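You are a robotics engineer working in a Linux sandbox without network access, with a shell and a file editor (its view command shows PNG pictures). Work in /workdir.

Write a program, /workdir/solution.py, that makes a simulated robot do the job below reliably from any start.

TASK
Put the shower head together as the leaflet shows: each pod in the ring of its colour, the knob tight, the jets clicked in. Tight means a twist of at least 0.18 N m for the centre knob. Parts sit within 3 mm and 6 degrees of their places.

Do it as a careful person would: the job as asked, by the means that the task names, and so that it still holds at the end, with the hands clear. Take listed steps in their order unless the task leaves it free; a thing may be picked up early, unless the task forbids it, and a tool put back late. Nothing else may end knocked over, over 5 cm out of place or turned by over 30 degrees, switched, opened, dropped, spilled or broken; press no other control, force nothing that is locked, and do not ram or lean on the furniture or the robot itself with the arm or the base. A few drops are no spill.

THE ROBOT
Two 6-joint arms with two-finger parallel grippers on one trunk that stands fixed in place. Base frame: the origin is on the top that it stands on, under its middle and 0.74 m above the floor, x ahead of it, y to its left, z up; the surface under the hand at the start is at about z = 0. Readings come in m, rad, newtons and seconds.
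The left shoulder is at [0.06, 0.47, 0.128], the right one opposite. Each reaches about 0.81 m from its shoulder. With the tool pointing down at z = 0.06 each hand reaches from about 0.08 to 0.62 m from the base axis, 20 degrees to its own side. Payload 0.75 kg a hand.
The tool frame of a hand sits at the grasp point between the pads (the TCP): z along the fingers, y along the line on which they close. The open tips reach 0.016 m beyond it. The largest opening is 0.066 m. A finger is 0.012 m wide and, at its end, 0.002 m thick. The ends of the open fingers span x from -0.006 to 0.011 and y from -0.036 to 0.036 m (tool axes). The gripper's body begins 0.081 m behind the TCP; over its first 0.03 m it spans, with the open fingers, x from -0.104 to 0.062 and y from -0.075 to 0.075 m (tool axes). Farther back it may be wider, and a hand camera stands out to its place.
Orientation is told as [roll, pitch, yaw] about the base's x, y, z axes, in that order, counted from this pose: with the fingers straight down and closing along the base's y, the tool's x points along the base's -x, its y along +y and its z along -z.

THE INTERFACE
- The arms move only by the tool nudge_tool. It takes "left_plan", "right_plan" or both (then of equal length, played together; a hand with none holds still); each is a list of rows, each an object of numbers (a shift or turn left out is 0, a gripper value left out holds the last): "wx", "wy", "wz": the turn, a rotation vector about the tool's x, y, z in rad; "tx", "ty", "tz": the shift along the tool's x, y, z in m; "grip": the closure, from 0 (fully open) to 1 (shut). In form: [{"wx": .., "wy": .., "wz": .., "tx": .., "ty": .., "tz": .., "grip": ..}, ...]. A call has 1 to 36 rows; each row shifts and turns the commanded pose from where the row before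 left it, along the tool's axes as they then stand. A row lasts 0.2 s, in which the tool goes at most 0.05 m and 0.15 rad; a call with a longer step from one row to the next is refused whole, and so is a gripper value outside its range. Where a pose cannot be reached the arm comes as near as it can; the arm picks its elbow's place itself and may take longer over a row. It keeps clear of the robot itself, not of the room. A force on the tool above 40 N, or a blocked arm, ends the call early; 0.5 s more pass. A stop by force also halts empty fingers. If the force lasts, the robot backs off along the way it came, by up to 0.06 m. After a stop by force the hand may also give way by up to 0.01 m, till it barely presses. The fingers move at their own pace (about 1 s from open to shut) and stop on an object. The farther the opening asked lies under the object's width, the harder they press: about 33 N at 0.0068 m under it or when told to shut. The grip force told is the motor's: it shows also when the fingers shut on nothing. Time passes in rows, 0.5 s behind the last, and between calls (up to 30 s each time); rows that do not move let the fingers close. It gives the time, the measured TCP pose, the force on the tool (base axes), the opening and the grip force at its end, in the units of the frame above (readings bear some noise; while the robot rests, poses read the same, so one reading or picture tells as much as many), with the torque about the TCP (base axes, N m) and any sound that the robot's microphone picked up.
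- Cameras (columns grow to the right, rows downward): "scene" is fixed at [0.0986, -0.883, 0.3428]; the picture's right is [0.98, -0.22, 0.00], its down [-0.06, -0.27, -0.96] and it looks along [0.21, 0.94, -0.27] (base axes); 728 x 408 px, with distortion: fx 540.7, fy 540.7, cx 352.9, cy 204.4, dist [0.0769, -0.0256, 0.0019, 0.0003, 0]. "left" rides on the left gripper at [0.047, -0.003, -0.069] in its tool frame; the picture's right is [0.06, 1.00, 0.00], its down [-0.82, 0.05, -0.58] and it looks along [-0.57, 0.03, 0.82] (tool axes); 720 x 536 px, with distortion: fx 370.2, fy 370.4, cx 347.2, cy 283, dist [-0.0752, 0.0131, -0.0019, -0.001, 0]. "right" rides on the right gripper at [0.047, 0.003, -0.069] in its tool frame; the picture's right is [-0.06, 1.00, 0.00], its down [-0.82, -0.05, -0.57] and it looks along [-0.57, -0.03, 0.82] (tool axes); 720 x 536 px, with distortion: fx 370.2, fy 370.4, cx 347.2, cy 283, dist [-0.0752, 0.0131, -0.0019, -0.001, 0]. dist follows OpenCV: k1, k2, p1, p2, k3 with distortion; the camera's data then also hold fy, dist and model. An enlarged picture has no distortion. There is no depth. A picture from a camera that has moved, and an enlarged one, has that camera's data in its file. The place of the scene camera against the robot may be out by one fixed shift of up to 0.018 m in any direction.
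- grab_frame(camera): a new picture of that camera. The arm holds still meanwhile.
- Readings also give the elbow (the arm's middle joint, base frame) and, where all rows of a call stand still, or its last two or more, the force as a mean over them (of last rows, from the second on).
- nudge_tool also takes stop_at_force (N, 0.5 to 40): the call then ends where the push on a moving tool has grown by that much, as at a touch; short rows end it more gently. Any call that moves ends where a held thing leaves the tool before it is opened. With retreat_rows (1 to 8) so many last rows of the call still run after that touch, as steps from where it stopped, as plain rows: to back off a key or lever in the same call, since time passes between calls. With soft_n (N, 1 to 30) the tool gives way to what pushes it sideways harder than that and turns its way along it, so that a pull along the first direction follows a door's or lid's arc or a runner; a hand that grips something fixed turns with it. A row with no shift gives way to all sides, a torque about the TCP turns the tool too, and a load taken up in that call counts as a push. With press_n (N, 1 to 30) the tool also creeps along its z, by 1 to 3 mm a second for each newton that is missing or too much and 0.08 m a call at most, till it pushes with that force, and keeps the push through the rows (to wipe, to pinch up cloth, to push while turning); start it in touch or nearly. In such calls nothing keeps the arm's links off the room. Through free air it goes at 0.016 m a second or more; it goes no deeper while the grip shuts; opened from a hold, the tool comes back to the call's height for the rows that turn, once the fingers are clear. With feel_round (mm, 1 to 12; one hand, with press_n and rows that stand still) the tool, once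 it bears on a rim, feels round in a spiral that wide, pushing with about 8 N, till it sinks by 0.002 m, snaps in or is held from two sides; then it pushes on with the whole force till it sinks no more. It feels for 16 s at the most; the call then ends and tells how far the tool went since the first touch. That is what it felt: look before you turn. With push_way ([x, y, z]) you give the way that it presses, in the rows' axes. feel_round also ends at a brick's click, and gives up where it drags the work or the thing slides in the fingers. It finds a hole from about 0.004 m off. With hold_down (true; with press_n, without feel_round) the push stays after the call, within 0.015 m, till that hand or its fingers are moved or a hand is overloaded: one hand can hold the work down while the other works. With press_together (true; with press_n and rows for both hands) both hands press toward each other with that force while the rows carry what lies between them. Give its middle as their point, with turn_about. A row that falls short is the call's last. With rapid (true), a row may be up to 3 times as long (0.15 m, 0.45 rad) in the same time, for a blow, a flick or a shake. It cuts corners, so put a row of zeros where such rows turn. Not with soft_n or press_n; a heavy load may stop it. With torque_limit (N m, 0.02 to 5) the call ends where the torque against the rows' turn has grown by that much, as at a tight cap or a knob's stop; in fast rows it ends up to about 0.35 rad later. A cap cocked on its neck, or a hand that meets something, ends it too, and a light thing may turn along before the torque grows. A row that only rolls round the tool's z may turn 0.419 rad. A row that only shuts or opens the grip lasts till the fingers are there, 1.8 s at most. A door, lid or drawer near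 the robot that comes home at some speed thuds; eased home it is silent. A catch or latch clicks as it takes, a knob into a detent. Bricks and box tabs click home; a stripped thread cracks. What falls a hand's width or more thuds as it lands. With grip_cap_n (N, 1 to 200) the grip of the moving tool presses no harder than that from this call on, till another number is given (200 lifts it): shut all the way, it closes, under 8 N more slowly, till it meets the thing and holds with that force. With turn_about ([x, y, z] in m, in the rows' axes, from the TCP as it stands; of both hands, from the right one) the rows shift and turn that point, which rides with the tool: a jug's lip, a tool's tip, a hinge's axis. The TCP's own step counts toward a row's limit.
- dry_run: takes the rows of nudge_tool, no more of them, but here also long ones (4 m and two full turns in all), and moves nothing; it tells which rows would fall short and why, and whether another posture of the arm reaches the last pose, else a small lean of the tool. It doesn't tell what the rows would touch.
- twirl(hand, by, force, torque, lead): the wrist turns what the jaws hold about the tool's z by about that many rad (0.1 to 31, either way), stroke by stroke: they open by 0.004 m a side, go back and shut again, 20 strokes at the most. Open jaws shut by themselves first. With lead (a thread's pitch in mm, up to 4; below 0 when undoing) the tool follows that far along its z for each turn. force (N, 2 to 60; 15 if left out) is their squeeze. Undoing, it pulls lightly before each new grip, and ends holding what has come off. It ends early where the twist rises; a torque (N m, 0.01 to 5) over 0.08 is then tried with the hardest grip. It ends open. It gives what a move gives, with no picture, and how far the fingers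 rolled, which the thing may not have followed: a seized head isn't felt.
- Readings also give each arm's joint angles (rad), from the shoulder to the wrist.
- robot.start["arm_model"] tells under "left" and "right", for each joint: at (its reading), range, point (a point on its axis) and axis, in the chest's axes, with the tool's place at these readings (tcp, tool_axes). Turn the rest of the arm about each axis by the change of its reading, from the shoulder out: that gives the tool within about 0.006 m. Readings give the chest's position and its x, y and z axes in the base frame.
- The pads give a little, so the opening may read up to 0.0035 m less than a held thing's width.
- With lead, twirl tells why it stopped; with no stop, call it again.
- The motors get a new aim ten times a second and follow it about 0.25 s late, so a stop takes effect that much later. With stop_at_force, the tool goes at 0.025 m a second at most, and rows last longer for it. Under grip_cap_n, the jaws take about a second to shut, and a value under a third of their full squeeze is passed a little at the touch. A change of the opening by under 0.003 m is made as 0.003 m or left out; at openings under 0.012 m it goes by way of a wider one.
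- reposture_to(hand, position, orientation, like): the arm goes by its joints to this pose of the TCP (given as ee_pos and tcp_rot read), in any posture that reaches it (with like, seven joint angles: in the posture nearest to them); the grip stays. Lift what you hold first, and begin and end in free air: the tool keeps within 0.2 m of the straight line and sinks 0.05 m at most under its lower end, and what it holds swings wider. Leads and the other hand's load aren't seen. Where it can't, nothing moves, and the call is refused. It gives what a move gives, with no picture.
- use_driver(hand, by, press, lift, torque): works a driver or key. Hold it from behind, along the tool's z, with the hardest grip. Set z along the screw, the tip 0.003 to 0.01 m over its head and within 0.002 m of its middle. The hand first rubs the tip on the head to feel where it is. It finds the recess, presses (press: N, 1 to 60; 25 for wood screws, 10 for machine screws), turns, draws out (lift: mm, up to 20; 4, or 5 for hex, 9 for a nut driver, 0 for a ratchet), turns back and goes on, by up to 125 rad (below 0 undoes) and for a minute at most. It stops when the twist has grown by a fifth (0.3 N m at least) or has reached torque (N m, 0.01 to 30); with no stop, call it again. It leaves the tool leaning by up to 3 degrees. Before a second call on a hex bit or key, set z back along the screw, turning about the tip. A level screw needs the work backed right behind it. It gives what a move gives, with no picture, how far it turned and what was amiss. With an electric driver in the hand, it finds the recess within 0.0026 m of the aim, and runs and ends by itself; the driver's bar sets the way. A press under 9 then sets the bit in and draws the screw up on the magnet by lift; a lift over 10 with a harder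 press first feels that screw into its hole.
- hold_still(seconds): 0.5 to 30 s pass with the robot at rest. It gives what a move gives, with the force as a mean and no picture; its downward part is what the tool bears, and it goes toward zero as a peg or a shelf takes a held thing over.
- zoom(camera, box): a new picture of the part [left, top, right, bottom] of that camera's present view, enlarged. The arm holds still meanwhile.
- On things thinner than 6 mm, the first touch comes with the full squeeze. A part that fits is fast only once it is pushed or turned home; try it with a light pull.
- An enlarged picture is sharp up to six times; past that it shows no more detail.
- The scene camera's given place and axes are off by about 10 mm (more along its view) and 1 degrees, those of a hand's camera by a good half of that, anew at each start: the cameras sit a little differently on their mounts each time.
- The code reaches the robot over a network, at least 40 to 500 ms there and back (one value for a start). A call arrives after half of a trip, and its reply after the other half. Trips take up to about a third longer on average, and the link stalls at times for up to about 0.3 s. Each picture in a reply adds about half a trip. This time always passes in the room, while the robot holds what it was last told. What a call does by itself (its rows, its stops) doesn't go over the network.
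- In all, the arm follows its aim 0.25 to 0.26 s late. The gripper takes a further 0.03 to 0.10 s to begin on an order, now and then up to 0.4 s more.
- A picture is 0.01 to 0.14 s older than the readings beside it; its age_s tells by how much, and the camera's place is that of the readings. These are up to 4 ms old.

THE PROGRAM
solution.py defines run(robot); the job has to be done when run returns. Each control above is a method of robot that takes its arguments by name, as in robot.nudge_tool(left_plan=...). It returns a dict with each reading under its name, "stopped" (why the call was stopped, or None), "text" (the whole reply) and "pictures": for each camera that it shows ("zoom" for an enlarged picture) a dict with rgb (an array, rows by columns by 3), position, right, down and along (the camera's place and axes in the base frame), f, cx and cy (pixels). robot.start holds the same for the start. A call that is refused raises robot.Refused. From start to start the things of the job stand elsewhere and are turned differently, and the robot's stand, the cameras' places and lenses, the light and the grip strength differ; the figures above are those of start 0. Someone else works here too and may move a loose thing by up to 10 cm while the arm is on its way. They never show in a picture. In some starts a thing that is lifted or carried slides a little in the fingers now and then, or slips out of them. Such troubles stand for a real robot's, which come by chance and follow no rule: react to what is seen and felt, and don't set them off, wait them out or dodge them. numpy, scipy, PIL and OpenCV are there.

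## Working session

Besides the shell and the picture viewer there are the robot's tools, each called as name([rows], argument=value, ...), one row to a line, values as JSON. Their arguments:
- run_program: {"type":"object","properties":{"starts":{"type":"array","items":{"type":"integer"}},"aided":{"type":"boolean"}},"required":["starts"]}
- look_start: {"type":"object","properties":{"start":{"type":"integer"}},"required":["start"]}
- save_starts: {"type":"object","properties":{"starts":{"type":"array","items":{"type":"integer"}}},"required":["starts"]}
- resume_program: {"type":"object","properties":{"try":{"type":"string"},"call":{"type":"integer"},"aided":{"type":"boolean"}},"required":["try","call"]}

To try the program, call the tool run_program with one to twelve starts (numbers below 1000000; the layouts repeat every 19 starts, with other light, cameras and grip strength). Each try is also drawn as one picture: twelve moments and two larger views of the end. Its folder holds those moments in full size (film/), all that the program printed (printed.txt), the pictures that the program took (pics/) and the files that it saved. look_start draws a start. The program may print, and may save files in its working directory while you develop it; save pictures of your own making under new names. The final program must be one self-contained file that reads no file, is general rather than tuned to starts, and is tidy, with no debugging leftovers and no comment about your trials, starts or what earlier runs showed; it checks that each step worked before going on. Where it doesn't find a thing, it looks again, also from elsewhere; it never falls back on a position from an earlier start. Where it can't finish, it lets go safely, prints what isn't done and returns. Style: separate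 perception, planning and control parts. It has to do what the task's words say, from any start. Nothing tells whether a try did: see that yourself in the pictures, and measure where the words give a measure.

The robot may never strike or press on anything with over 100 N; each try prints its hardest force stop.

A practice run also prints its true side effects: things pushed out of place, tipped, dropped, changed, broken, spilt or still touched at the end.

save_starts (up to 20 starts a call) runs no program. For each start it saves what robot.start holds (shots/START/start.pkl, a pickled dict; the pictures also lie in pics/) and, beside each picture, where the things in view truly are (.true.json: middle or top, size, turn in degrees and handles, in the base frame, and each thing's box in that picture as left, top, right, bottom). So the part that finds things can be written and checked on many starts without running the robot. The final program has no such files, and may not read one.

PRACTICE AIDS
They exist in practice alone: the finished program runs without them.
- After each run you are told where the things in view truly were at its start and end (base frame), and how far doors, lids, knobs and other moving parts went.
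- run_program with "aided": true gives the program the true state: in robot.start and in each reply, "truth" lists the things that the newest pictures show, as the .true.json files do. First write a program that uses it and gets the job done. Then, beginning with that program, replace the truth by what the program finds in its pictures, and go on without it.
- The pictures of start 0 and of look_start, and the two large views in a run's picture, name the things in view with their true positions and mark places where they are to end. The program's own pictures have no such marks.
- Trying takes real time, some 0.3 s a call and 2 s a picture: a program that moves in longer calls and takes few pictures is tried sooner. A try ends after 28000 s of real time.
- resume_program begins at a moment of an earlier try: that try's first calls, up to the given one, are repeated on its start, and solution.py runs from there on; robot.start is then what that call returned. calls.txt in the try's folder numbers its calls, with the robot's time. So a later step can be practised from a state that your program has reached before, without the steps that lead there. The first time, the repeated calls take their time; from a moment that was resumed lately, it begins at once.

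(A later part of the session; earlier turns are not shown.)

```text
[648 p172] seat check jet score 0.82 col 0.88 [389.63 -97.08  58.78] tilt 1.3 | truth off [-2.37 -3.08 -0.22] tilt 0 
[648 p172]    off seat [0.12 0.29 0.19] 1.14
[648 p172] ===== jet t=2206 clock=1673.4
[652 p174] inspect right jet score 0.68 col 0.66 [ 310.33 -412.98    6.89] tilt 0.2 | truth off [-4.67 -2.98 -1.11] tilt 0 bear -1.0
[652 p174] errand right SEAT merit -2.1 open 27 psi 0 slant 0 t=2217
[654 p175]   hover 0.66 0.93 [0. 0. 0.] [ 0.11 -0.21  0.61]
[656 p175]     line_up [ 1.63  0.18 -1.33] yaw -0.01 elbow 2.18
[657 p175]     line_up [-0.06 -0.08  1.06] yaw 0.21 elbow 2.18
[659 p175]   closed in [-0.21 -0.63  0.98] [0.8, 0.4, 2.0]
[660 p175]   gap 11.5 13.0 33.1 [-0.21 -0.63  0.98]
[663 p176]   in hand 0.85 [ 2.35  0.   18.48] -> [ 2.37 -0.08 18.04] axis [  0.11   0.   -57.3 ] -> [ -0.3   -0.04 -57.29]
[665 p176]     line_up [ 1.22  0.9  -0.14] yaw 0.08 elbow 0.84
[666 p176]     line_up [0.8  0.43 0.36] yaw -0.21 elbow 0.84
[667 p176]     line_up [-0.11 -0.01 -1.36] yaw 0.20 elbow 0.85
[668 p177]   in hand 0.84 [ 2.37 -0.08 18.04] -> [ 2.37 -0.07 18.04] axis [ -0.3   -0.04 -57.29] -> [ -0.28  -0.11 -57.29]
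[669 p177]    sunk [0.53 0.34 1.55] [1.2, -1.0, 4.3]
[670 p177]    pushed [ 0.32 -0.06  1.16] [-0.4, -0.1, 11.5]
[677 p179]    bowl 0.94 [ 0.25  0.06  0.03 -0.    0.    0.16] 0.86 [ 0.23  0.1  -0.   -0.   -0.    0.16] heading -0.21
[677 p179] seat check jet score 0.81 col 0.82 [438.23 -97.22  60.03] tilt 0.0 | truth off [-1.77 -3.22  0.03] tilt 0 
[677 p179]    off seat [0.32 0.15 1.45] 0.12
[677 p179] ===== fasten t=2305 clock=1761.1
[680 p179]     line_up [1.54 0.79 0.39] yaw 0.02 elbow 0.81
[681 p179]     line_up [0.34 1.26 0.61] yaw 0.19 elbow 0.81
[682 p179]     line_up [-0.6   0.37 -0.89] yaw 0.02 elbow 0.82
[684 p179]    press 6 [-0.68  0.05  1.32] [0.3, 0.1, 12.4] slant 0
[685 p179]   >> ['heard: snap']
[685 p179]    press 10 [-0.91  0.18  0.11] [2.0, 1.6, 16.3] slant 0
[691 p181]    bowl 0.94 [-0.03  0.16  0.06 -0.    0.   -0.04] 0.90 [ 0.05  0.06 -0.08 -0.    0.   -0.03] heading -0.24
[691 p181] seat check jet score 0.75 col 0.69 [437.92 -97.25  58.84] tilt 0.5 | truth off [-2.08 -3.25 -0.16] tilt 0 
[691 p181]    off seat [-0.06  0.05  0.26] 0.42
The shower head is put together.

start 33: the program ran to its end; ended at 1311 s after 551 calls; force stops 0; side effects: none; picture: runs/019_start33/film.png
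truly, at the start (base frame, m): clay bead pod middle [0.182, 0.132, 0.008], turned 37.0 degrees; mineral bead pod middle [0.23, 0.181, 0.02], turned 116.0 degrees; carbon bead pod middle [0.214, 0.065, 0.008], turned -39.0 degrees; flow limiter middle [0.457, -0.01, 0.02], turned -167.0 degrees; channel plate middle [0.478, 0.201, 0.02], turned -122.0 degrees; massage rotor middle [0.304, 0.076, 0.018], turned 103.0 degrees; spray plate middle [0.403, -0.338, 0.019], turned -88.0 degrees; jet nozzle middle [0.328, -0.263, 0.02], turned 100.0 degrees; jet nozzle middle [0.191, -0.27, 0.008], turned -178.0 degrees; jet nozzle middle [0.253, -0.231, 0.018], turned 51.0 degrees; jet nozzle middle [0.518, -0.321, 0.008], turned 102.0 degrees; centre knob middle [0.472, -0.446, 0.021], turned 162.0 degrees; shower head body middle [0.354, -0.12, 0.044], turned -90.0 degrees; shower head parts board middle [0.36, -0.12, 0.015], turned -90.0 degrees; shower head leaflet middle [0.61, -0.091, 0.133], turned -91.0 degrees; small yellow t-shirt middle [0.295, 0.367, 0.03], its own corners (two of the hem, then the upper outer ends) [[0.241, 0.351, 0.001], [0.254, 0.413, 0.001], [0.277, 0.462, 0.001], [0.34, 0.349, 0.001]], the middle of its top edge [0.283, 0.418, 0.033], 21% lying open
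truly, at the end (base frame, m): mineral bead pod middle [0.445, -0.12, 0.026], turned 34.0 degrees; carbon bead pod middle [0.416, -0.091, 0.026], turned 44.0 degrees; flow limiter middle [0.387, -0.12, 0.026], turned -49.0 degrees; channel plate middle [0.416, -0.12, 0.042], turned -90.0 degrees; massage rotor middle [0.416, -0.119, 0.044], turned 89.0 degrees; spray plate middle [0.416, -0.12, 0.058], turned -90.0 degrees; jet nozzle middle [0.328, -0.263, 0.02], turned 100.0 degrees; jet nozzle middle [0.191, -0.27, 0.008], turned -178.0 degrees; jet nozzle middle [0.253, -0.231, 0.018], turned 51.0 degrees; jet nozzle middle [0.518, -0.321, 0.008], turned 102.0 degrees; centre knob middle [0.472, -0.446, 0.021], turned 162.0 degrees; small yellow t-shirt middle [0.295, 0.367, 0.03], its own corners (two of the hem, then the upper outer ends) [[0.241, 0.351, 0.001], [0.254, 0.413, 0.001], [0.277, 0.462, 0.001], [0.34, 0.349, 0.001]], the middle of its top edge [0.283, 0.418, 0.033], 21% lying open; shower head body middle [0.354, -0.12, 0.044], turned -90.0 degrees; shower head parts board middle [0.36, -0.12, 0.015], turned -90.0 degrees; hand towel middle [0.116, -0.709, 0.433], its own corners [[-0.005, -0.712, 0.305], [0.234, -0.719, 0.307], [0.232, -0.696, 0.315], [-0.002, -0.701, 0.316]], 6% lying open
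388 p125]    pushed [0.45 0.99 0.52] [3.5, 1.8, 15.5]
[395 p127]    bowl 0.74 [-0.09  0.19 -0.08 -0.   -0.    0.82] 0.73 [ 0.01  0.18  0.23 -0.   -0.    0.84] heading -0.94
[395 p127] seat check rotor score 0.60 col 0.66 [ 415.18 -122.51   44.57] tilt 0.1 | truth off [-0.82 -3.51  0.57] tilt 0 
[395 p127]    off seat [0.41 0.8  0.44] 0.15
[395 p127] ===== spray plate t=1308 clock=1018.8
[401 p130] inspect right spray plate score 0.84 col 0.92 [ 400.26 -341.24   19.55] tilt 0.2 | truth off [-2.74 -3.24  0.55] tilt 0 bear -0.3
[401 p130] errand right SEAT merit -1.9 open 38 psi 0 slant 0 t=1320
[403 p131]   hover 0.51 0.91 [0. 0. 0.] [ 0.13  0.07 -0.13]
[405 p131]     line_up [ 0.61  0.15 -1.02] yaw 0.02 elbow 1.76
[407 p131]   closed in [0.92 0.1  1.08] [0.5, 0.0, 1.7]
[408 p131]   gap 22.1 24.0 29.9 [1.24 0.32 1.06]
[411 p132]   in hand 0.88 [ 4.23  0.   16.56] -> [ 4.21 -0.41 16.73] axis [ -0.08  -0.   -57.3 ] -> [ -0.34   0.17 -57.29]
[413 p132]     line_up [ 0.47  1.39 -0.57] yaw -0.22 elbow 1.04
[414 p132]     line_up [ 0.34 -0.58 -1.08] yaw -0.22 elbow 1.05
[415 p133]   in hand 0.88 [ 4.21 -0.41 16.73] -> [ 4.21 -0.44 16.69] axis [ -0.34   0.17 -57.29] -> [ -0.32   0.13 -57.29]
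[416 p133]    sunk [ 0.53 -0.47  9.43] [1.3, 0.4, 0.6]
[417 p133]    sunk [ 0.43 -0.37  1.23] [0.0, 0.1, 0.7]
[418 p133]    pushed [ 0.23 -0.46 -0.17] [1.5, 1.2, 9.4]
[425 p135]    bowl 0.63 [-0.07 -0.05 -0.48 -0.    0.   -0.03] 0.58 [ 0.09 -0.22 -0.    0.   -0.    0.13] heading -0.89
[425 p135] seat check spray plate score 0.82 col 0.11 [ 414.86 -123.5    58.69] tilt 0.2 | truth off [-1.14 -3.5   0.69] tilt 0 
[425 p135]    off seat [ 0.12 -0.04  0.3 ] 0.13
[425 p135] SETBACK it is not seen in its seat
[431 p138] inspect right spray plate score 0.83 col 0.13 [ 415.   -123.56   58.66] tilt 0.1 | truth off [-1.   -3.56  0.66] tilt 0 bear -0.2
[469 p156] stock spray plate 
[469 p156] stock jet 0.62*(325,-265) 0.55*(188,-271) 0.48*(250,-233) 0.29*(515,-326)
[469 p156] stock centre knob 0.50*(468,-450)
[475 p159] search bowl []
[513 p177] stock spray plate 
[513 p177] stock jet 0.63*(325,-265) 0.47*(188,-272) 0.45*(250,-233) 0.32*(515,-326)
[513 p177] stock centre knob 0.52*(467,-450)
[551 p195] stock spray plate 
[551 p195] stock jet 0.67*(325,-265) 0.47*(188,-270) 0.45*(250,-233) 0.25*(516,-326)
[551 p195] stock centre knob 0.46*(468,-450)
[551 p195] SETBACK it is nowhere to be seen
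Given up, since it is nowhere to be seen.  Not fitted: 1 x spray plate, 1 x centre knob, 4 x jet.

start 35: the program ran to its end; ended at 2138 s after 732 calls; force stops 0; side effects: none; picture: runs/019_start35/film.png
truly, at the start (base frame, m): clay bead pod middle [0.209, 0.231, 0.008], turned 61.0 degrees; mineral bead pod middle [0.236, -0.172, 0.02], turned -100.0 degrees; carbon bead pod middle [0.23, 0.147, 0.02], turned 20.0 degrees; flow limiter middle [0.323, 0.148, 0.02], turned -84.0 degrees; channel plate middle [0.397, 0.271, 0.018], turned -107.0 degrees; massage rotor middle [0.449, 0.105, 0.018], turned -46.0 degrees; spray plate middle [0.37, -0.198, 0.019], turned 86.0 degrees; jet nozzle middle [0.278, 0.009, 0.02], turned 32.0 degrees; jet nozzle middle [0.185, -0.167, 0.008], turned 64.0 degrees; jet nozzle middle [0.275, -0.3, 0.022], turned -90.0 degrees; jet nozzle middle [0.428, -0.334, 0.02], turned 59.0 degrees; centre knob middle [0.466, -0.309, 0.021], turned 86.0 degrees; shower head body middle [0.354, -0.07, 0.044], turned -90.0 degrees; shower head parts board middle [0.36, -0.07, 0.015], turned -90.0 degrees; shower head leaflet middle [0.625, -0.099, 0.133], turned -90.0 degrees; small yellow t-shirt middle [0.295, 0.417, 0.03], its own corners (two of the hem, then the upper outer ends) [[0.241, 0.401, 0.001], [0.253, 0.463, 0.001], [0.277, 0.513, 0.001], [0.34, 0.399, 0.001]], the middle of its top edge [0.283, 0.468, 0.033], 21% lying open
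truly, at the end (base frame, m): flow limiter middle [0.387, -0.07, 0.026], turned -167.0 degrees; channel plate middle [0.416, -0.07, 0.042], turned -90.0 degrees; massage rotor middle [0.416, -0.07, 0.044], turned -53.0 degrees; spray plate middle [0.417, -0.069, 0.058], turned -91.0 degrees; jet nozzle middle [0.441, -0.046, 0.059], turned 32.0 degrees; jet nozzle middle [0.392, -0.093, 0.059], turned 66.0 degrees; jet nozzle middle [0.44, -0.094, 0.059], turned -150.0 degrees; jet nozzle middle [0.393, -0.045, 0.059], turned 131.0 degrees; centre knob middle [0.416, -0.069, 0.073], turned -20.0 degrees; small yellow t-shirt middle [0.295, 0.417, 0.03], its own corners (two of the hem, then the upper outer ends) [[0.241, 0.401, 0.001], [0.253, 0.463, 0.001], [0.277, 0.513, 0.001], [0.34, 0.399, 0.001]], the middle of its top edge [0.283, 0.468, 0.033], 21% lying open; hand towel middle [0.116, -0.658, 0.433], its own corners [[-0.005, -0.662, 0.305], [0.234, -0.669, 0.307], [0.232, -0.646, 0.315], [-0.002, -0.651, 0.316]], 6% lying open; shower head body middle [0.355, -0.069, 0.044], turned -90.0 degrees; shower head parts board middle [0.36, -0.07, 0.015], turned -90.0 degrees
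ine_up [ 0.61 -0.62 -0.3 ] yaw 0.09 elbow 1.01
[683 p178]   >> ['heard: snap']
[683 p178]    press 6 [ 0.8  -0.97  0.38] [3.1, 2.8, 11.9] slant 1
[689 p180]    bowl 0.94 [ 0.12 -0.17  0.01 -0.01  0.    0.04] 0.92 [-0.02  0.34 -0.13  0.01 -0.    0.08] heading -0.93
[689 p180] seat check jet score 0.79 col 0.93 [393.22 -91.74  61.97] tilt 1.9 | truth off [1.22 1.26 2.97] tilt 0 
[689 p180]    off seat [0.07 0.43 0.28] 1.68
[689 p180] ===== jet t=2541 clock=2003.2
[693 p182] inspect right jet score 0.86 col 0.89 [ 276.14 -298.23   23.63] tilt 0.6 | truth off [1.14 1.77 1.63] tilt 0 bear -2.9
[693 p182] errand right SEAT merit -0.4 open 27 psi 0 slant 1 t=2553
[695 p183]   hover 0.69 0.90 [0. 0. 0.] [-0.   -0.02  0.34]
[697 p183]     line_up [ 0.4   0.43 -0.58] yaw -0.10 elbow 2.09
[699 p183]   closed in [1.24 0.32 1.24] [0.6, 0.0, 1.7]
[700 p183]   gap 11.6 13.0 33.3 [1.14 0.21 0.83]
[703 p184]   in hand 0.86 [ 4.1   0.   16.33] -> [ 4.16  0.08 16.47] axis [  0.18  -0.   -57.3 ] -> [  0.02   0.   -57.3 ]
[705 p184]     line_up [ 1.   -0.11  0.3 ] yaw 0.11 elbow 0.80
[706 p184]     line_up [0.83 0.22 1.54] yaw 0.24 elbow 0.79
[707 p184]     line_up [-0.22  0.24 -1.68] yaw 0.32 elbow 0.81
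[708 p185]   in hand 0.87 [ 4.16  0.08 16.47] -> [ 4.13  0.09 16.5 ] axis [  0.02   0.   -57.3 ] -> [  0.04  -0.   -57.3 ]
[709 p185]    sunk [0.56 0.45 1.51] [0.5, 1.7, 0.9]
[710 p185]    pushed [0.06 0.01 1.22] [-0.9, -1.7, 8.7]
[717 p187]    bowl 0.90 [ 0.12  0.11 -0.18  0.01 -0.    0.11] 0.90 [ 0.24 -0.04  0.01 -0.01  0.    0.13] heading -0.81
[717 p187] seat check jet score 0.77 col 0.87 [441.22 -92.6   63.49] tilt 0.3 | truth off [1.22 1.4  3.49] tilt 0 
[717 p187]    off seat [-0.32  0.08  1.35] 0.59
[717 p187] ===== fasten t=2650 clock=2087.8
[720 p187]     line_up [1.81 0.91 2.1 ] yaw 0.04 elbow 0.76
[721 p187]     line_up [ 0.13 -0.38 -1.51] yaw 0.04 elbow 0.77
[723 p187]    press 6 [ 0.43 -0.11  1.77] [1.9, 2.1, 12.4] slant 1
[724 p187]    press 10 [ 0.4  -0.33  1.78] [0.7, 1.8, 15.0] slant 1
[725 p187]    press 14 [ 0.4  -0.43  1.68] [0.1, -0.3, 17.7] slant 1
[726 p187]   >> ['heard: snap']
[726 p187]    press 18 [ 0.39 -0.54  0.48] [0.8, -0.1, 21.3] slant 1
[732 p189]    bowl 0.95 [-0.2   0.03  0.2  -0.01  0.   -0.06] 0.90 [-0.24 -0.05  0.01  0.   -0.   -0.12] heading -0.90
[732 p189] seat check jet score 0.71 col 0.84 [441.24 -92.66  62.47] tilt 0.7 | truth off [1.24 1.34 3.47] tilt 0 
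[732 p189]    off seat [0.01 0.07 0.22] 0.17
The shower head is put together.

start 36: the program ran to its end; ended at 1959 s after 731 calls; force stops 0; side effects: none; picture: runs/019_start36/film.png
truly, at the start (base frame, m): clay bead pod middle [0.21, 0.124, 0.008], turned -101.0 degrees; mineral bead pod middle [0.18, 0.195, 0.008], turned -23.0 degrees; carbon bead pod middle [0.228, 0.234, 0.02], turned -49.0 degrees; flow limiter middle [0.32, 0.147, 0.02], turned 93.0 degrees; channel plate middle [0.405, 0.185, 0.02], turned -90.0 degrees; massage rotor middle [0.395, 0.037, 0.018], turned 22.0 degrees; spray plate middle [0.391, -0.255, 0.019], turned 92.0 degrees; jet nozzle middle [0.296, -0.17, 0.02], turned -80.0 degrees; jet nozzle middle [0.275, 0.041, 0.02], turned -13.0 degrees; jet nozzle middle [0.257, -0.409, 0.008], turned -9.0 degrees; jet nozzle middle [0.485, -0.29, 0.02], turned -177.0 degrees; centre knob middle [0.4, -0.371, 0.021], turned 82.0 degrees; shower head body middle [0.354, -0.07, 0.044], turned -90.0 degrees; shower head parts board middle [0.36, -0.07, 0.015], turned -90.0 degrees; shower head leaflet middle [0.629, -0.064, 0.133], turned -89.0 degrees
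truly, at the end (base frame, m): clay bead pod middle [0.417, -0.099, 0.026], turned 154.0 degrees; carbon bead pod middle [0.416, -0.041, 0.026], turned -27.0 degrees; flow limiter middle [0.388, -0.07, 0.026], turned 18.0 degrees; channel plate middle [0.417, -0.07, 0.042], turned -89.0 degrees; massage rotor middle [0.416, -0.071, 0.044], turned 34.0 degrees; spray plate middle [0.417, -0.07, 0.058], turned -90.0 degrees; jet nozzle middle [0.44, -0.046, 0.059], turned -36.0 degrees; jet nozzle middle [0.392, -0.046, 0.059], turned 15.0 degrees; jet nozzle middle [0.441, -0.094, 0.059], turned -2.0 degrees; jet nozzle middle [0.393, -0.094, 0.059], turned 94.0 degrees; centre knob middle [0.417, -0.07, 0.073], turned 81.0 degrees; small yellow t-shirt middle [0.295, 0.417, 0.03], its own corners (two of the hem, then the upper outer ends) [[0.241, 0.401, 0.001], [0.254, 0.463, 0.001], [0.277, 0.512, 0.001], [0.34, 0.399, 0.001]], the middle of its top edge [0.283, 0.468, 0.033], 21% lying open; hand towel middle [0.116, -0.659, 0.433], its own corners [[-0.005, -0.662, 0.305], [0.234, -0.669, 0.307], [0.232, -0.646, 0.315], [-0.002, -0.651, 0.316]], 6% lying open; shower head body middle [0.355, -0.07, 0.044], turned -90.0 degrees; shower head parts board middle [0.36, -0.07, 0.015], turned -90.0 degrees
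: snap']
[681 p177]    press 10 [-1.    0.96  0.2 ] [2.6, 1.5, 15.2] slant 0
[687 p179]    bowl 0.95 [-0.35 -0.06 -0.29 -0.    0.    0.03] 0.89 [ 0.   -0.02 -0.55  0.    0.   -0.04] heading 0.06
[687 p179] seat check jet score 0.80 col 0.92 [391.01 -96.41  58.81] tilt 1.6 | truth off [-1.99 -2.41 -0.19] tilt 0 
[687 p179]    off seat [0.11 0.32 0.18] 1.40
[687 p179] ===== jet t=2274 clock=1823.3
[691 p181] inspect right jet score 0.86 col 0.79 [ 254.27 -410.73    6.95] tilt 0.5 | truth off [-2.73 -1.73 -1.05] tilt 0 bear 0.2
[691 p181] errand right SEAT merit -2.1 open 27 psi 0 slant 0 t=2286
[693 p182]   hover 0.60 0.93 [-0.4  0.   0. ] [ 0.13 -0.2   0.05]
[695 p182]     line_up [ 2.04 -0.12  0.3 ] yaw 0.26 elbow 2.36
[696 p182]     line_up [-0.73  0.34  0.09] yaw 0.43 elbow 2.37
[698 p182]   closed in [-1.66  0.16  1.52] [0.3, 0.0, 2.2]
[699 p182]   gap 11.6 13.0 33.3 [-1.52  0.4   1.02]
[702 p183]   in hand 0.83 [ 1.3   0.   16.52] -> [ 1.68  0.28 16.39] axis [ -0.   -0.  -57.3] -> [ -0.43   0.31 -57.29]
[704 p183]     line_up [ 1.07  1.09 -0.6 ] yaw 0.17 elbow 0.82
[705 p183]     line_up [0.35 0.85 1.6 ] yaw 0.50 elbow 0.82
[706 p183]     line_up [0.83 0.92 1.11] yaw 0.15 elbow 0.82
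[707 p183]     line_up [ 0.24  0.55 -2.61] yaw 0.30 elbow 0.83
[708 p184]   in hand 0.84 [ 1.68  0.28 16.39] -> [ 1.72  0.3  16.34] axis [ -0.43   0.31 -57.29] -> [ -0.56   0.11 -57.29]
[709 p184]    sunk [0.99 0.59 3.89] [-0.9, -0.8, 13.6]
[710 p184]    pushed [ 0.03 -0.13  1.2 ] [1.2, 1.1, 13.0]
[717 p186]    bowl 0.94 [-0.11  0.29  0.09  0.   -0.    0.19] 0.88 [0.2  0.14 0.26 0.   0.   0.12] heading 0.21
[717 p186] seat check jet score 0.80 col 0.82 [439.01 -96.46  60.02] tilt 0.3 | truth off [-1.99 -2.46  0.02] tilt 0 
[717 p186]    off seat [-0.12 -0.25  1.42] 0.07
[717 p186] ===== fasten t=2391 clock=1919.9
[720 p186]     line_up [-0.41  0.23  0.11] yaw 0.23 elbow 0.80
[722 p186]    press 6 [0.92 0.89 1.5 ] [1.9, 0.1, 10.1] slant 0
[723 p186]    press 10 [0.8  0.86 1.31] [0.5, 1.1, 15.4] slant 0
[724 p186]    press 14 [0.5  0.86 1.21] [-1.3, -1.4, 19.4] slant 0
[725 p186]   >> ['heard: snap']
[725 p186]    press 18 [0.6  1.16 0.21] [1.4, 1.0, 21.9] slant 0
[731 p188]    bowl 0.95 [-0.25 -0.26  0.13  0.   -0.   -0.15] 0.91 [-0.26 -0.31  0.26  0.   -0.   -0.17] heading 0.05
[731 p188] seat check jet score 0.75 col 0.78 [438.77 -96.54  59.01] tilt 0.7 | truth off [-2.23 -2.54  0.01] tilt 0 
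[731 p188]    off seat [-0.07  0.06  0.22] 0.36
The shower head is put together.
```

```bash
cd /workdir && wc -l src/*.py && cat build.py && grep SETBACK runs/019_start*/printed.txt | cut -c1-250; tail -5 /tmp/mem.log; ps aux | head -30
```

```text
   156 src/a_geometry.py
   152 src/b_shapes.py
   368 src/c_sight.py
    63 src/d_calib.py
   227 src/e_search.py
   144 src/f_scene.py
   314 src/g_plan.py
   228 src/h_arm.py
   586 src/i_job.py
  2238 total
"""build.py [final] [resume=state.pkl]"""
import glob,sys,re
src=''.join(open(f).read().rstrip('\n')+'\n' for f in sorted(glob.glob('/workdir/src/[a-z]_*.py')))
if 'final' in sys.argv:
    src=''.join(l[4:].replace('  #DEDENT','') if '#DEDENT' in l else l for l in src.splitlines(True) if not l.rstrip().endswith('#DBG'))
else:
    res=[a[7:] for a in sys.argv if a.startswith('resume=')]
    src=src.replace("    bench = Bench(robot)\n","    bench = make_bench(robot)\n")
    src+=open('/workdir/exp/dbg.py').read()+open('/workdir/exp/experiment.py').read()
    src+='RESUME = %r\n'%(open(res[0],'rb').read() if res else None)
compile(src,'solution.py','exec')
open('/workdir/solution.py','w').write(src)
print(src.count('\n'),'lines')
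runs/019_start25/printed.txt:[227 p77] SETBACK it is no longer where it was
runs/019_start26/printed.txt:[306 p89] SETBACK it would not go down
runs/019_start29/printed.txt:[102 p47] SETBACK it is no longer where it was
runs/019_start31/printed.txt:[322 p101] SETBACK it is no longer where it was
runs/019_start33/printed.txt:[103 p47] SETBACK it is no longer where it was
runs/019_start33/printed.txt:[425 p135] SETBACK it is not seen in its seat
runs/019_start33/printed.txt:[551 p195] SETBACK it is nowhere to be seen
runs/019_start35/printed.txt:[157 p59] SETBACK it is no longer where it was
09:42:14 312 1
09:42:44 313 1
09:43:14 289 1
09:43:44 291 1
09:44:14 281 1
USER       PID %CPU %MEM    VSZ   RSS TTY      STAT START   TIME COMMAND
root         1  0.9  0.3  65744 13780 ?        S<Ll 07:03   1:35 /process_api --firecracker-init --addr 0.0.0.0:2024 --max-ws-buffer-size 32768 --block-local-connections --log-vsock-port 5002 --control-vsock-port 5001 --listen-vsock-port 2024 --tcp-readiness-only --auth-required
root         2  0.0  0.0      0     0 ?        S    07:03   0:00 [kthreadd]
root         3  0.0  0.0      0     0 ?        S    07:03   0:00 [pool_workqueue_release]
root         4  0.0  0.0      0     0 ?        I<   07:03   0:00 [kworker/R-rcu_gp]
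root         5  0.0  0.0      0     0 ?        I<   07:03   0:00 [kworker/R-sync_wq]
root         6  0.0  0.0      0     0 ?        I<   07:03   0:00 [kworker/R-kvfree_rcu_reclaim]
root         7  0.0  0.0      0     0 ?        I<   07:03   0:00 [kworker/R-slub_flushwq]
root         8  0.0  0.0      0     0 ?        I<   07:03   0:00 [kworker/R-netns]
root        10  0.0  0.0      0     0 ?        I<   07:03   0:00 [kworker/0:0H-kblockd]
root        13  0.0  0.0      0     0 ?        I<   07:03   0:00 [kworker/R-mm_percpu_wq]
root        14  0.0  0.0      0     0 ?        S    07:03   0:00 [ksoftirqd/0]
root        15  0.0  0.0      0     0 ?        I    07:03   0:03 [rcu_preempt]
root        16  0.0  0.0      0     0 ?        S    07:03   0:00 [rcu_exp_par_gp_kthread_worker/0]
root        17  0.0  0.0      0     0 ?        S    07:03   0:00 [rcu_exp_gp_kthread_worker]
root        18  0.0  0.0      0     0 ?        S    07:03   0:00 [migration/0]
root        19  0.0  0.0      0     0 ?        I<   07:03   0:00 [kworker/R-vmap_drain]
root        20  0.0  0.0      0     0 ?        I<   07:03   0:00 [kworker/R-vmap_drain_helpers]
root        21  0.0  0.0      0     0 ?        S    07:03   0:00 [cpuhp/0]
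root        22  0.0  0.0      0     0 ?        S    07:03   0:00 [cpuhp/1]
root        23  0.0  0.0      0     0 ?        S    07:03   0:00 [migration/1]
root        24  0.0  0.0      0     0 ?        S    07:03   0:00 [ksoftirqd/1]
root        26  0.0  0.0      0     0 ?        I<   07:03   0:00 [kworker/1:0H-kblockd]
root        27  0.0  0.0      0     0 ?        S    07:03   0:00 [kdevtmpfs]
root        28  0.0  0.0      0     0 ?        I<   07:03   0:00 [kworker/R-inet_frag_wq]
root        29  0.0  0.0      0     0 ?        I    07:03   0:00 [rcu_tasks_kthread]
root        30  0.0  0.0      0     0 ?        I    07:03   0:00 [rcu_tasks_rude_kthread]
root        31  0.0  0.0      0     0 ?        I<   07:03   0:00 [kworker/R-cgroup_pidlist_destroy]
root        32  0.0  0.0      0     0 ?        S    07:03   0:00 [kauditd]
root        33  0.0  0.0      0     0 ?        S<   07:03   0:00 [pr/ttyS0]
```

```bash
cd /workdir && cat src/e_search.py
```

```text
# =============================================================================
# Perception: telling the parts apart, and searching the table for them
# =============================================================================

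WORK_AREA = np.array([(0.10, -0.54), (0.56, 0.40)])
ANY_TILT = (0, 30, 60, 90, 120, 150, 180)


@dataclass(frozen=True)
class Kind:
    """A sort of part.

    `hue` is its redness and yellowness; `shade` is 1 for white and -1 for black.
    Shiny and dark parts are better told by their `rim`, a radius and a height.
    """

    name: str
    shape: Shape
    hue: tuple
    hue_range: float
    shade: int = 0
    tilts: tuple = ANY_TILT
    rim: tuple = ()

    def hue_likeness(self, tones):
        return np.exp(-(np.linalg.norm(tones[..., 1:] - self.hue, axis=-1) / self.hue_range) ** 4)

    def likeness(self, tones, background):
        """How much tones look like this kind, standing out from their background."""
        difference = tones - background
        likeness = self.hue_likeness(tones) * np.minimum(np.linalg.norm(difference, axis=-1) / 0.25, 1)
        return likeness * np.clip(1 + (self.shade * difference[..., 0] - 0.05) / 0.15 * abs(self.shade), 0, 1)


GREY = (0.04, 0.03)
BODY = Kind("shower head body", BOWL, GREY, 0.2, tilts=(0,), rim=(50 * MM, 39 * MM))
FLOW_LIMITER = Kind("flow limiter", LIMITER, (-0.42, 0.2), 0.27)
MINERAL_POD = Kind("white pod", POD, GREY, 0.17, shade=1)
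CARBON_POD = Kind("black pod", POD, GREY, 0.17, shade=-1, rim=(10.5 * MM, 16 * MM))
CLAY_POD = Kind("brown pod", POD, (0.52, 0.46), 0.24)
CHANNEL = Kind("channel plate", CHANNEL_PLATE, (-0.5, -0.62), 0.4, tilts=(0, 12))
MASSAGE_ROTOR = Kind("rotor", ROTOR, (0.56, 0.8), 0.32, tilts=(0, 15, 30))
SPRAY = Kind("spray plate", SPRAY_PLATE, GREY, 0.17, shade=1, tilts=(0, 12))
CENTRE_KNOB = Kind("centre knob", KNOB, GREY, 0.2, tilts=(0, 30, 60, 90), rim=(13.5 * MM, 16 * MM))
JET_NOZZLE = Kind("jet", JET, (-0.68, -0.25), 0.33)


def background_of(view, radius):
    """The tones that the picture would have without things of this radius."""
    height, width = view.open.shape
    shrink = max(radius * view.focal / view.eye[2] / 3, 1)
    small = cv2.resize(view.tones, None, fx=1 / shrink, fy=1 / shrink, interpolation=cv2.INTER_AREA)
    hidden = cv2.resize(view.open, small.shape[1::-1], interpolation=cv2.INTER_NEAREST) == 0
    small[hidden] = np.median(small[~hidden], axis=0)
    offset = np.array([-3, 1.5, 1.5], np.float32)
    coded = cv2.medianBlur(np.clip((small + offset) * 80, 0, 255).astype(np.uint8), 19)
    return cv2.resize(coded.astype(np.float32) / 80 - offset, (width, height))


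def patch_map(kind, views, points, free):
    """Over a grid of points, how far the views show a patch of this kind's colour and size."""
    size = kind.shape.girth / (points[0, 1, 0] - points[0, 0, 0])
    total, weight = np.zeros((2, *free.shape))
    for view in views:
        pixels = view.project(points).astype(np.float32)
        seen = cv2.remap(view.open, pixels, None, cv2.INTER_NEAREST) * free * -view.rays(pixels)[..., 2] ** 3
        likeness = kind.likeness(view.tones, background_of(view, kind.shape.girth)).astype(np.float32)
        likeness = cv2.remap(likeness, pixels, None, cv2.INTER_LINEAR) * seen
        total += ndimage.gaussian_filter(likeness, 0.5 * size) - ndimage.gaussian_filter(likeness, 1.5 * size)
        weight += ndimage.gaussian_filter(seen, 0.5 * size)
    return total / (weight + 0.5)


def circle_votes(view, radius, height, points):
    """Over a grid of points, how much of a level circle about each the view shows."""
    rows, columns, angles, strength = view.edge_pixels
    pixels = np.c_[columns, rows].astype(float)
    places = view.on_level(pixels, height)[:, :2]
    along = view.on_level(pixels + np.c_[-np.sin(angles), np.cos(angles)], height)[:, :2] - places
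    cell = points[0, 1, 0] - points[0, 0, 0]
    lengths = np.tile(np.minimum(np.linalg.norm(along, axis=1), cell) * strength, 2)
    inward = np.vstack([unit(along), -unit(along)])[:, ::-1] * (1, -1)
    centres = (np.vstack([places, places]) + radius * inward - points[0, 0, :2]) / cell + 0.5
    sectors = np.zeros((8, *points.shape[:2]))
    within = ((centres > 0) & (centres < points.shape[1::-1])).all(axis=1)
    sector = (np.arctan2(*inward[within].T) // (np.pi / 4)).astype(int) % 8
    np.add.at(sectors, (sector, *centres[within, ::-1].astype(int).T), lengths[within])
    blur = 0.1 * radius / cell
    return np.minimum(ndimage.gaussian_filter(sectors, (0, blur, blur)) * 8 * blur**2 / radius, 1).mean(axis=0)


def rim_map(kind, views, points, free):
    """Over a grid of points, how far the views show this kind's rim, standing on the table or the board."""
    radius, height = kind.rim
    total, weight = np.zeros((2, *free.shape))
    for view in views:
        votes = np.maximum(*(circle_votes(view, radius, height + floor, points) for floor in (0, BOARD_TOP)))
        total += ndimage.maximum_filter(votes**3, 5)
        weight += view.shows(points)
    return ndimage.gaussian_filter(total / (ndimage.gaussian_filter(weight, 8) + 1), 1) * free * 2


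def likely_places(kind, views, count, taken=lambda points: False):
    """Where on the table the views suggest a thing of this kind, the likeliest first."""
    cell = min(kind.shape.girth / (8 if kind.rim else 4), 4 * MM)
    xs, ys = (np.arange(low, high, cell) for low, high in WORK_AREA.T)
    points = np.stack(np.meshgrid(xs, ys, [kind.shape.height / 2 + BOARD_TOP * 0.7]), axis=-1)[:, :, 0]
    free = ~np.broadcast_to(taken(points), points.shape[:2])
    places = []
    for make_map in [rim_map] * bool(kind.rim) + [patch_map] * (kind is not BODY):
        score = make_map(kind, views, points, free)
        peaks = (score == ndimage.maximum_filter(score, int(2 * kind.shape.girth / cell) + 1)) & (score > 0.05)
        best = points[peaks][np.argsort(-score[peaks])[:count]]
        places += [place for place in best if all(apart(place, other) > kind.shape.girth for other in places)]
    return places


def first_sight(kind, views):
    """Roughly where a plate or the bowl is, by views that are not calibrated yet; None if they do not show it."""
    def sureness(place):
        surround = place + np.c_[circle(kind.shape.girth + 0.015, 16), np.zeros(16)]
        fullest = sorted(views, key=lambda view: -view.shows(surround).mean() ** 3 * view.scale(place))
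        return max(Sighting(kind.shape, view, place, 0.04).body.score for view in fullest[:2])

    places = [(sureness(place), place) for place in likely_places(kind, views, 4)]
    return max(places + [(0.33, None)], key=lambda pair: pair[0])[1]


def colour_match(kind, body, views):
    """How much the picture within a fitted body looks like this kind, from 0 to 1."""
    shape = body.shape
    inside = carry(body.frame, np.vstack([np.c_[circle(radius * 0.85, 8), np.full(8, height)] for radius, height in shape.walls[::2]]))
    around = body.middle + np.c_[circle(shape.radius * 2.2, 16), np.zeros(16)]
    shares = []
    for view in views:
        if view.shows(inside).any() and view.shows(around).any():
            tones = view.at(view.tones, view.project(inside[view.shows(inside)]))
            background = np.median(view.at(view.tones, view.project(around[view.shows(around)])), axis=0)
            shares.append(kind.likeness(tones, background).mean())
    return np.mean(shares) if shares else 0.0


def conviction(kind, body, views):
    return body.score * np.sqrt(colour_match(kind, body, views))


def rough_fit(kind, views, place, reach):
    """A fit near a place, from the three views that show it largest; scored by edges and colour."""
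    showing = sorted((view for view in views if view.shows(place[None])[0]), key=lambda view: -view.scale(place))
    near = [view.cropped(place, 1.5 * kind.shape.radius + kind.shape.girth + reach) for view in showing[:3]]
    if not near:
        return body_at(kind.shape, place)
    body = fit_anyhow(kind.shape, near, place, reach, kind.tilts)
    in_sight = max(view.shows(carry(body.frame, body.shape.rims.points)).mean() for view in near)
    body.score = conviction(kind, body, near) * np.sqrt(in_sight)
    return body


def take_stock(wanted, views, footing):
    """For each kind, rough fits at its likely places, the most convincing first.

    `wanted` tells how many there are, and `footing` how well a body would rest where it is, from 0 to 1.
    """
    stock, settled = {}, []

    def taken(points):
        return np.any([np.zeros(points.shape[:2], bool)] + [np.linalg.norm(points[..., :2] - body.middle[:2], axis=-1)
                                                           < body.shape.girth + 3 * MM for body in settled], axis=0)

    for kind in sorted(wanted, key=lambda kind: (kind.hue == GREY and kind is not SPRAY, -kind.shade)):
        places = likely_places(kind, views, wanted[kind] + (3 if kind.hue == GREY else 1), taken)
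        fits = [rough_fit(kind, views, place, max(0.5 * kind.shape.girth, 10 * MM)) for place in places]
        stock[kind] = []
        for body in sorted((Body(fit.shape, fit.frame, fit.score * footing(fit)) for fit in fits), key=lambda body: -body.score):
            if body.score > 0.08 and all(apart(body.middle, other.middle) > kind.shape.girth for other in stock[kind]):
                stock[kind].append(body)
        settled += [body for body in stock[kind][:wanted[kind]] if body.score > 0.35]
    return stock


def ring_centres(bowl, views):
    """Where each pod belongs in the bowl's frame: the small ring is the limiter's, the others go by colour."""
    small, *large = np.roll(circle(RING_CIRCLE, 4), 2, axis=0)
    tones = []
    for centre in large:
        crest = carry(bowl.frame, np.c_[centre + circle(12.8 * MM, 24), np.full(24, 12 * MM)])
        tones.append(np.median(np.vstack([view.at(view.tones, view.project(crest))[view.shows(crest) & ~bowl.hides(crest, view.eye)]
                                          for view in views]), axis=0))
    white, black, brown = max(permutations(range(3)), key=lambda k: tones[k[0]][0] - tones[k[1]][0] + 2 * tones[k[2]][1:].sum())
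    return {FLOW_LIMITER: small, MINERAL_POD: large[white], CARBON_POD: large[black], CLAY_POD: large[brown]}


def fit_in_hand(held, view):
    """Where a held part truly sits, in the tool frame; it may have slid, or swung about the line between the pads."""
    closing, pinch = view.tool[:3, 1], carry(view.tool, (0, 0, 14 * MM))
    fits = []
    for swing, reach in [(0, 1.6), (0, 3.2), *product((0, -8, 8, -16, 16, -28, 28, -45, 45), (7,))]:
        swung = Body(held.shape, pose(pinch, turn(closing * swing * DEG)) @ pose(-pinch) @ view.tool @ held.frame)
        shifts = shift_grid(reach * MM, 0.2 * MM)[:, [0, 2, 1]] @ view.tool[:3, :3].T
        fits.append(finish_fit(best_shifts([swung], [view], shifts, 0.25 * MM)[0], [view], key_known=True))
    between_pads = [body for body in fits if abs((body.middle - pinch) @ closing) < MM] or fits
    expected = carry(view.tool, held.middle)
    best = max(between_pads, key=lambda body: evidence(body, [view]) * max(1 - np.linalg.norm(body.middle - expected) / (25 * MM), 0.84))
    return Body(held.shape, inverse(view.tool) @ best.frame, best.score)


def refit(body, view, covers):
    """A level body that may have been nudged a little."""
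    spins = np.arange(-6, 6.1, 1) * DEG if len(body.edges(view, MARKS + KEY, covers)) > 8 else [0]
    guesses = best_shifts([body.spun(spin) for spin in spins], [view], shift_grid(7 * MM, 0.4 * MM), 0.4 * MM, ALL_EDGES, covers)
    fits = [refine(guess, [view], (0.5, 0.4, 0.3, 0.2), ALL_EDGES, covers, tilting=False) for guess in guesses[:3]]
    best = max(fits, key=lambda fit: evidence(fit, [view], covers))
    return Body(body.shape, best.frame, agreement(best, [view], ALL_EDGES, covers))


def align_on(landmark, views, covers):
    """Correct the views' cameras till they agree on where a level body stands.  Returns the move that it has made."""
    fits = [(view, refit(landmark, view, covers)) for view in views]
    fits = [(view, fit) for view, fit in fits if fit.score > 0.4]
    changes = [np.r_[fit.middle - landmark.middle, turn_vector(fit.frame[:3, :3] @ landmark.frame[:3, :3].T)] for _, fit in fits]
    agreed = landmark.moved(np.mean(changes or [np.zeros(6)], axis=0))
    log("   bowl", " ".join("%.2f %s" % (fit.score, change / ([MM] * 3 + [DEG] * 3)) for (_, fit), change in zip(fits, changes)), "heading %.2f" % (heading(agreed.frame[:3, 0]) / DEG))  #DBG
    for view, fit in fits:
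        view.camera = shifted(view.camera, agreed.middle - fit.middle)
    return agreed.frame @ inverse(landmark.frame)
```

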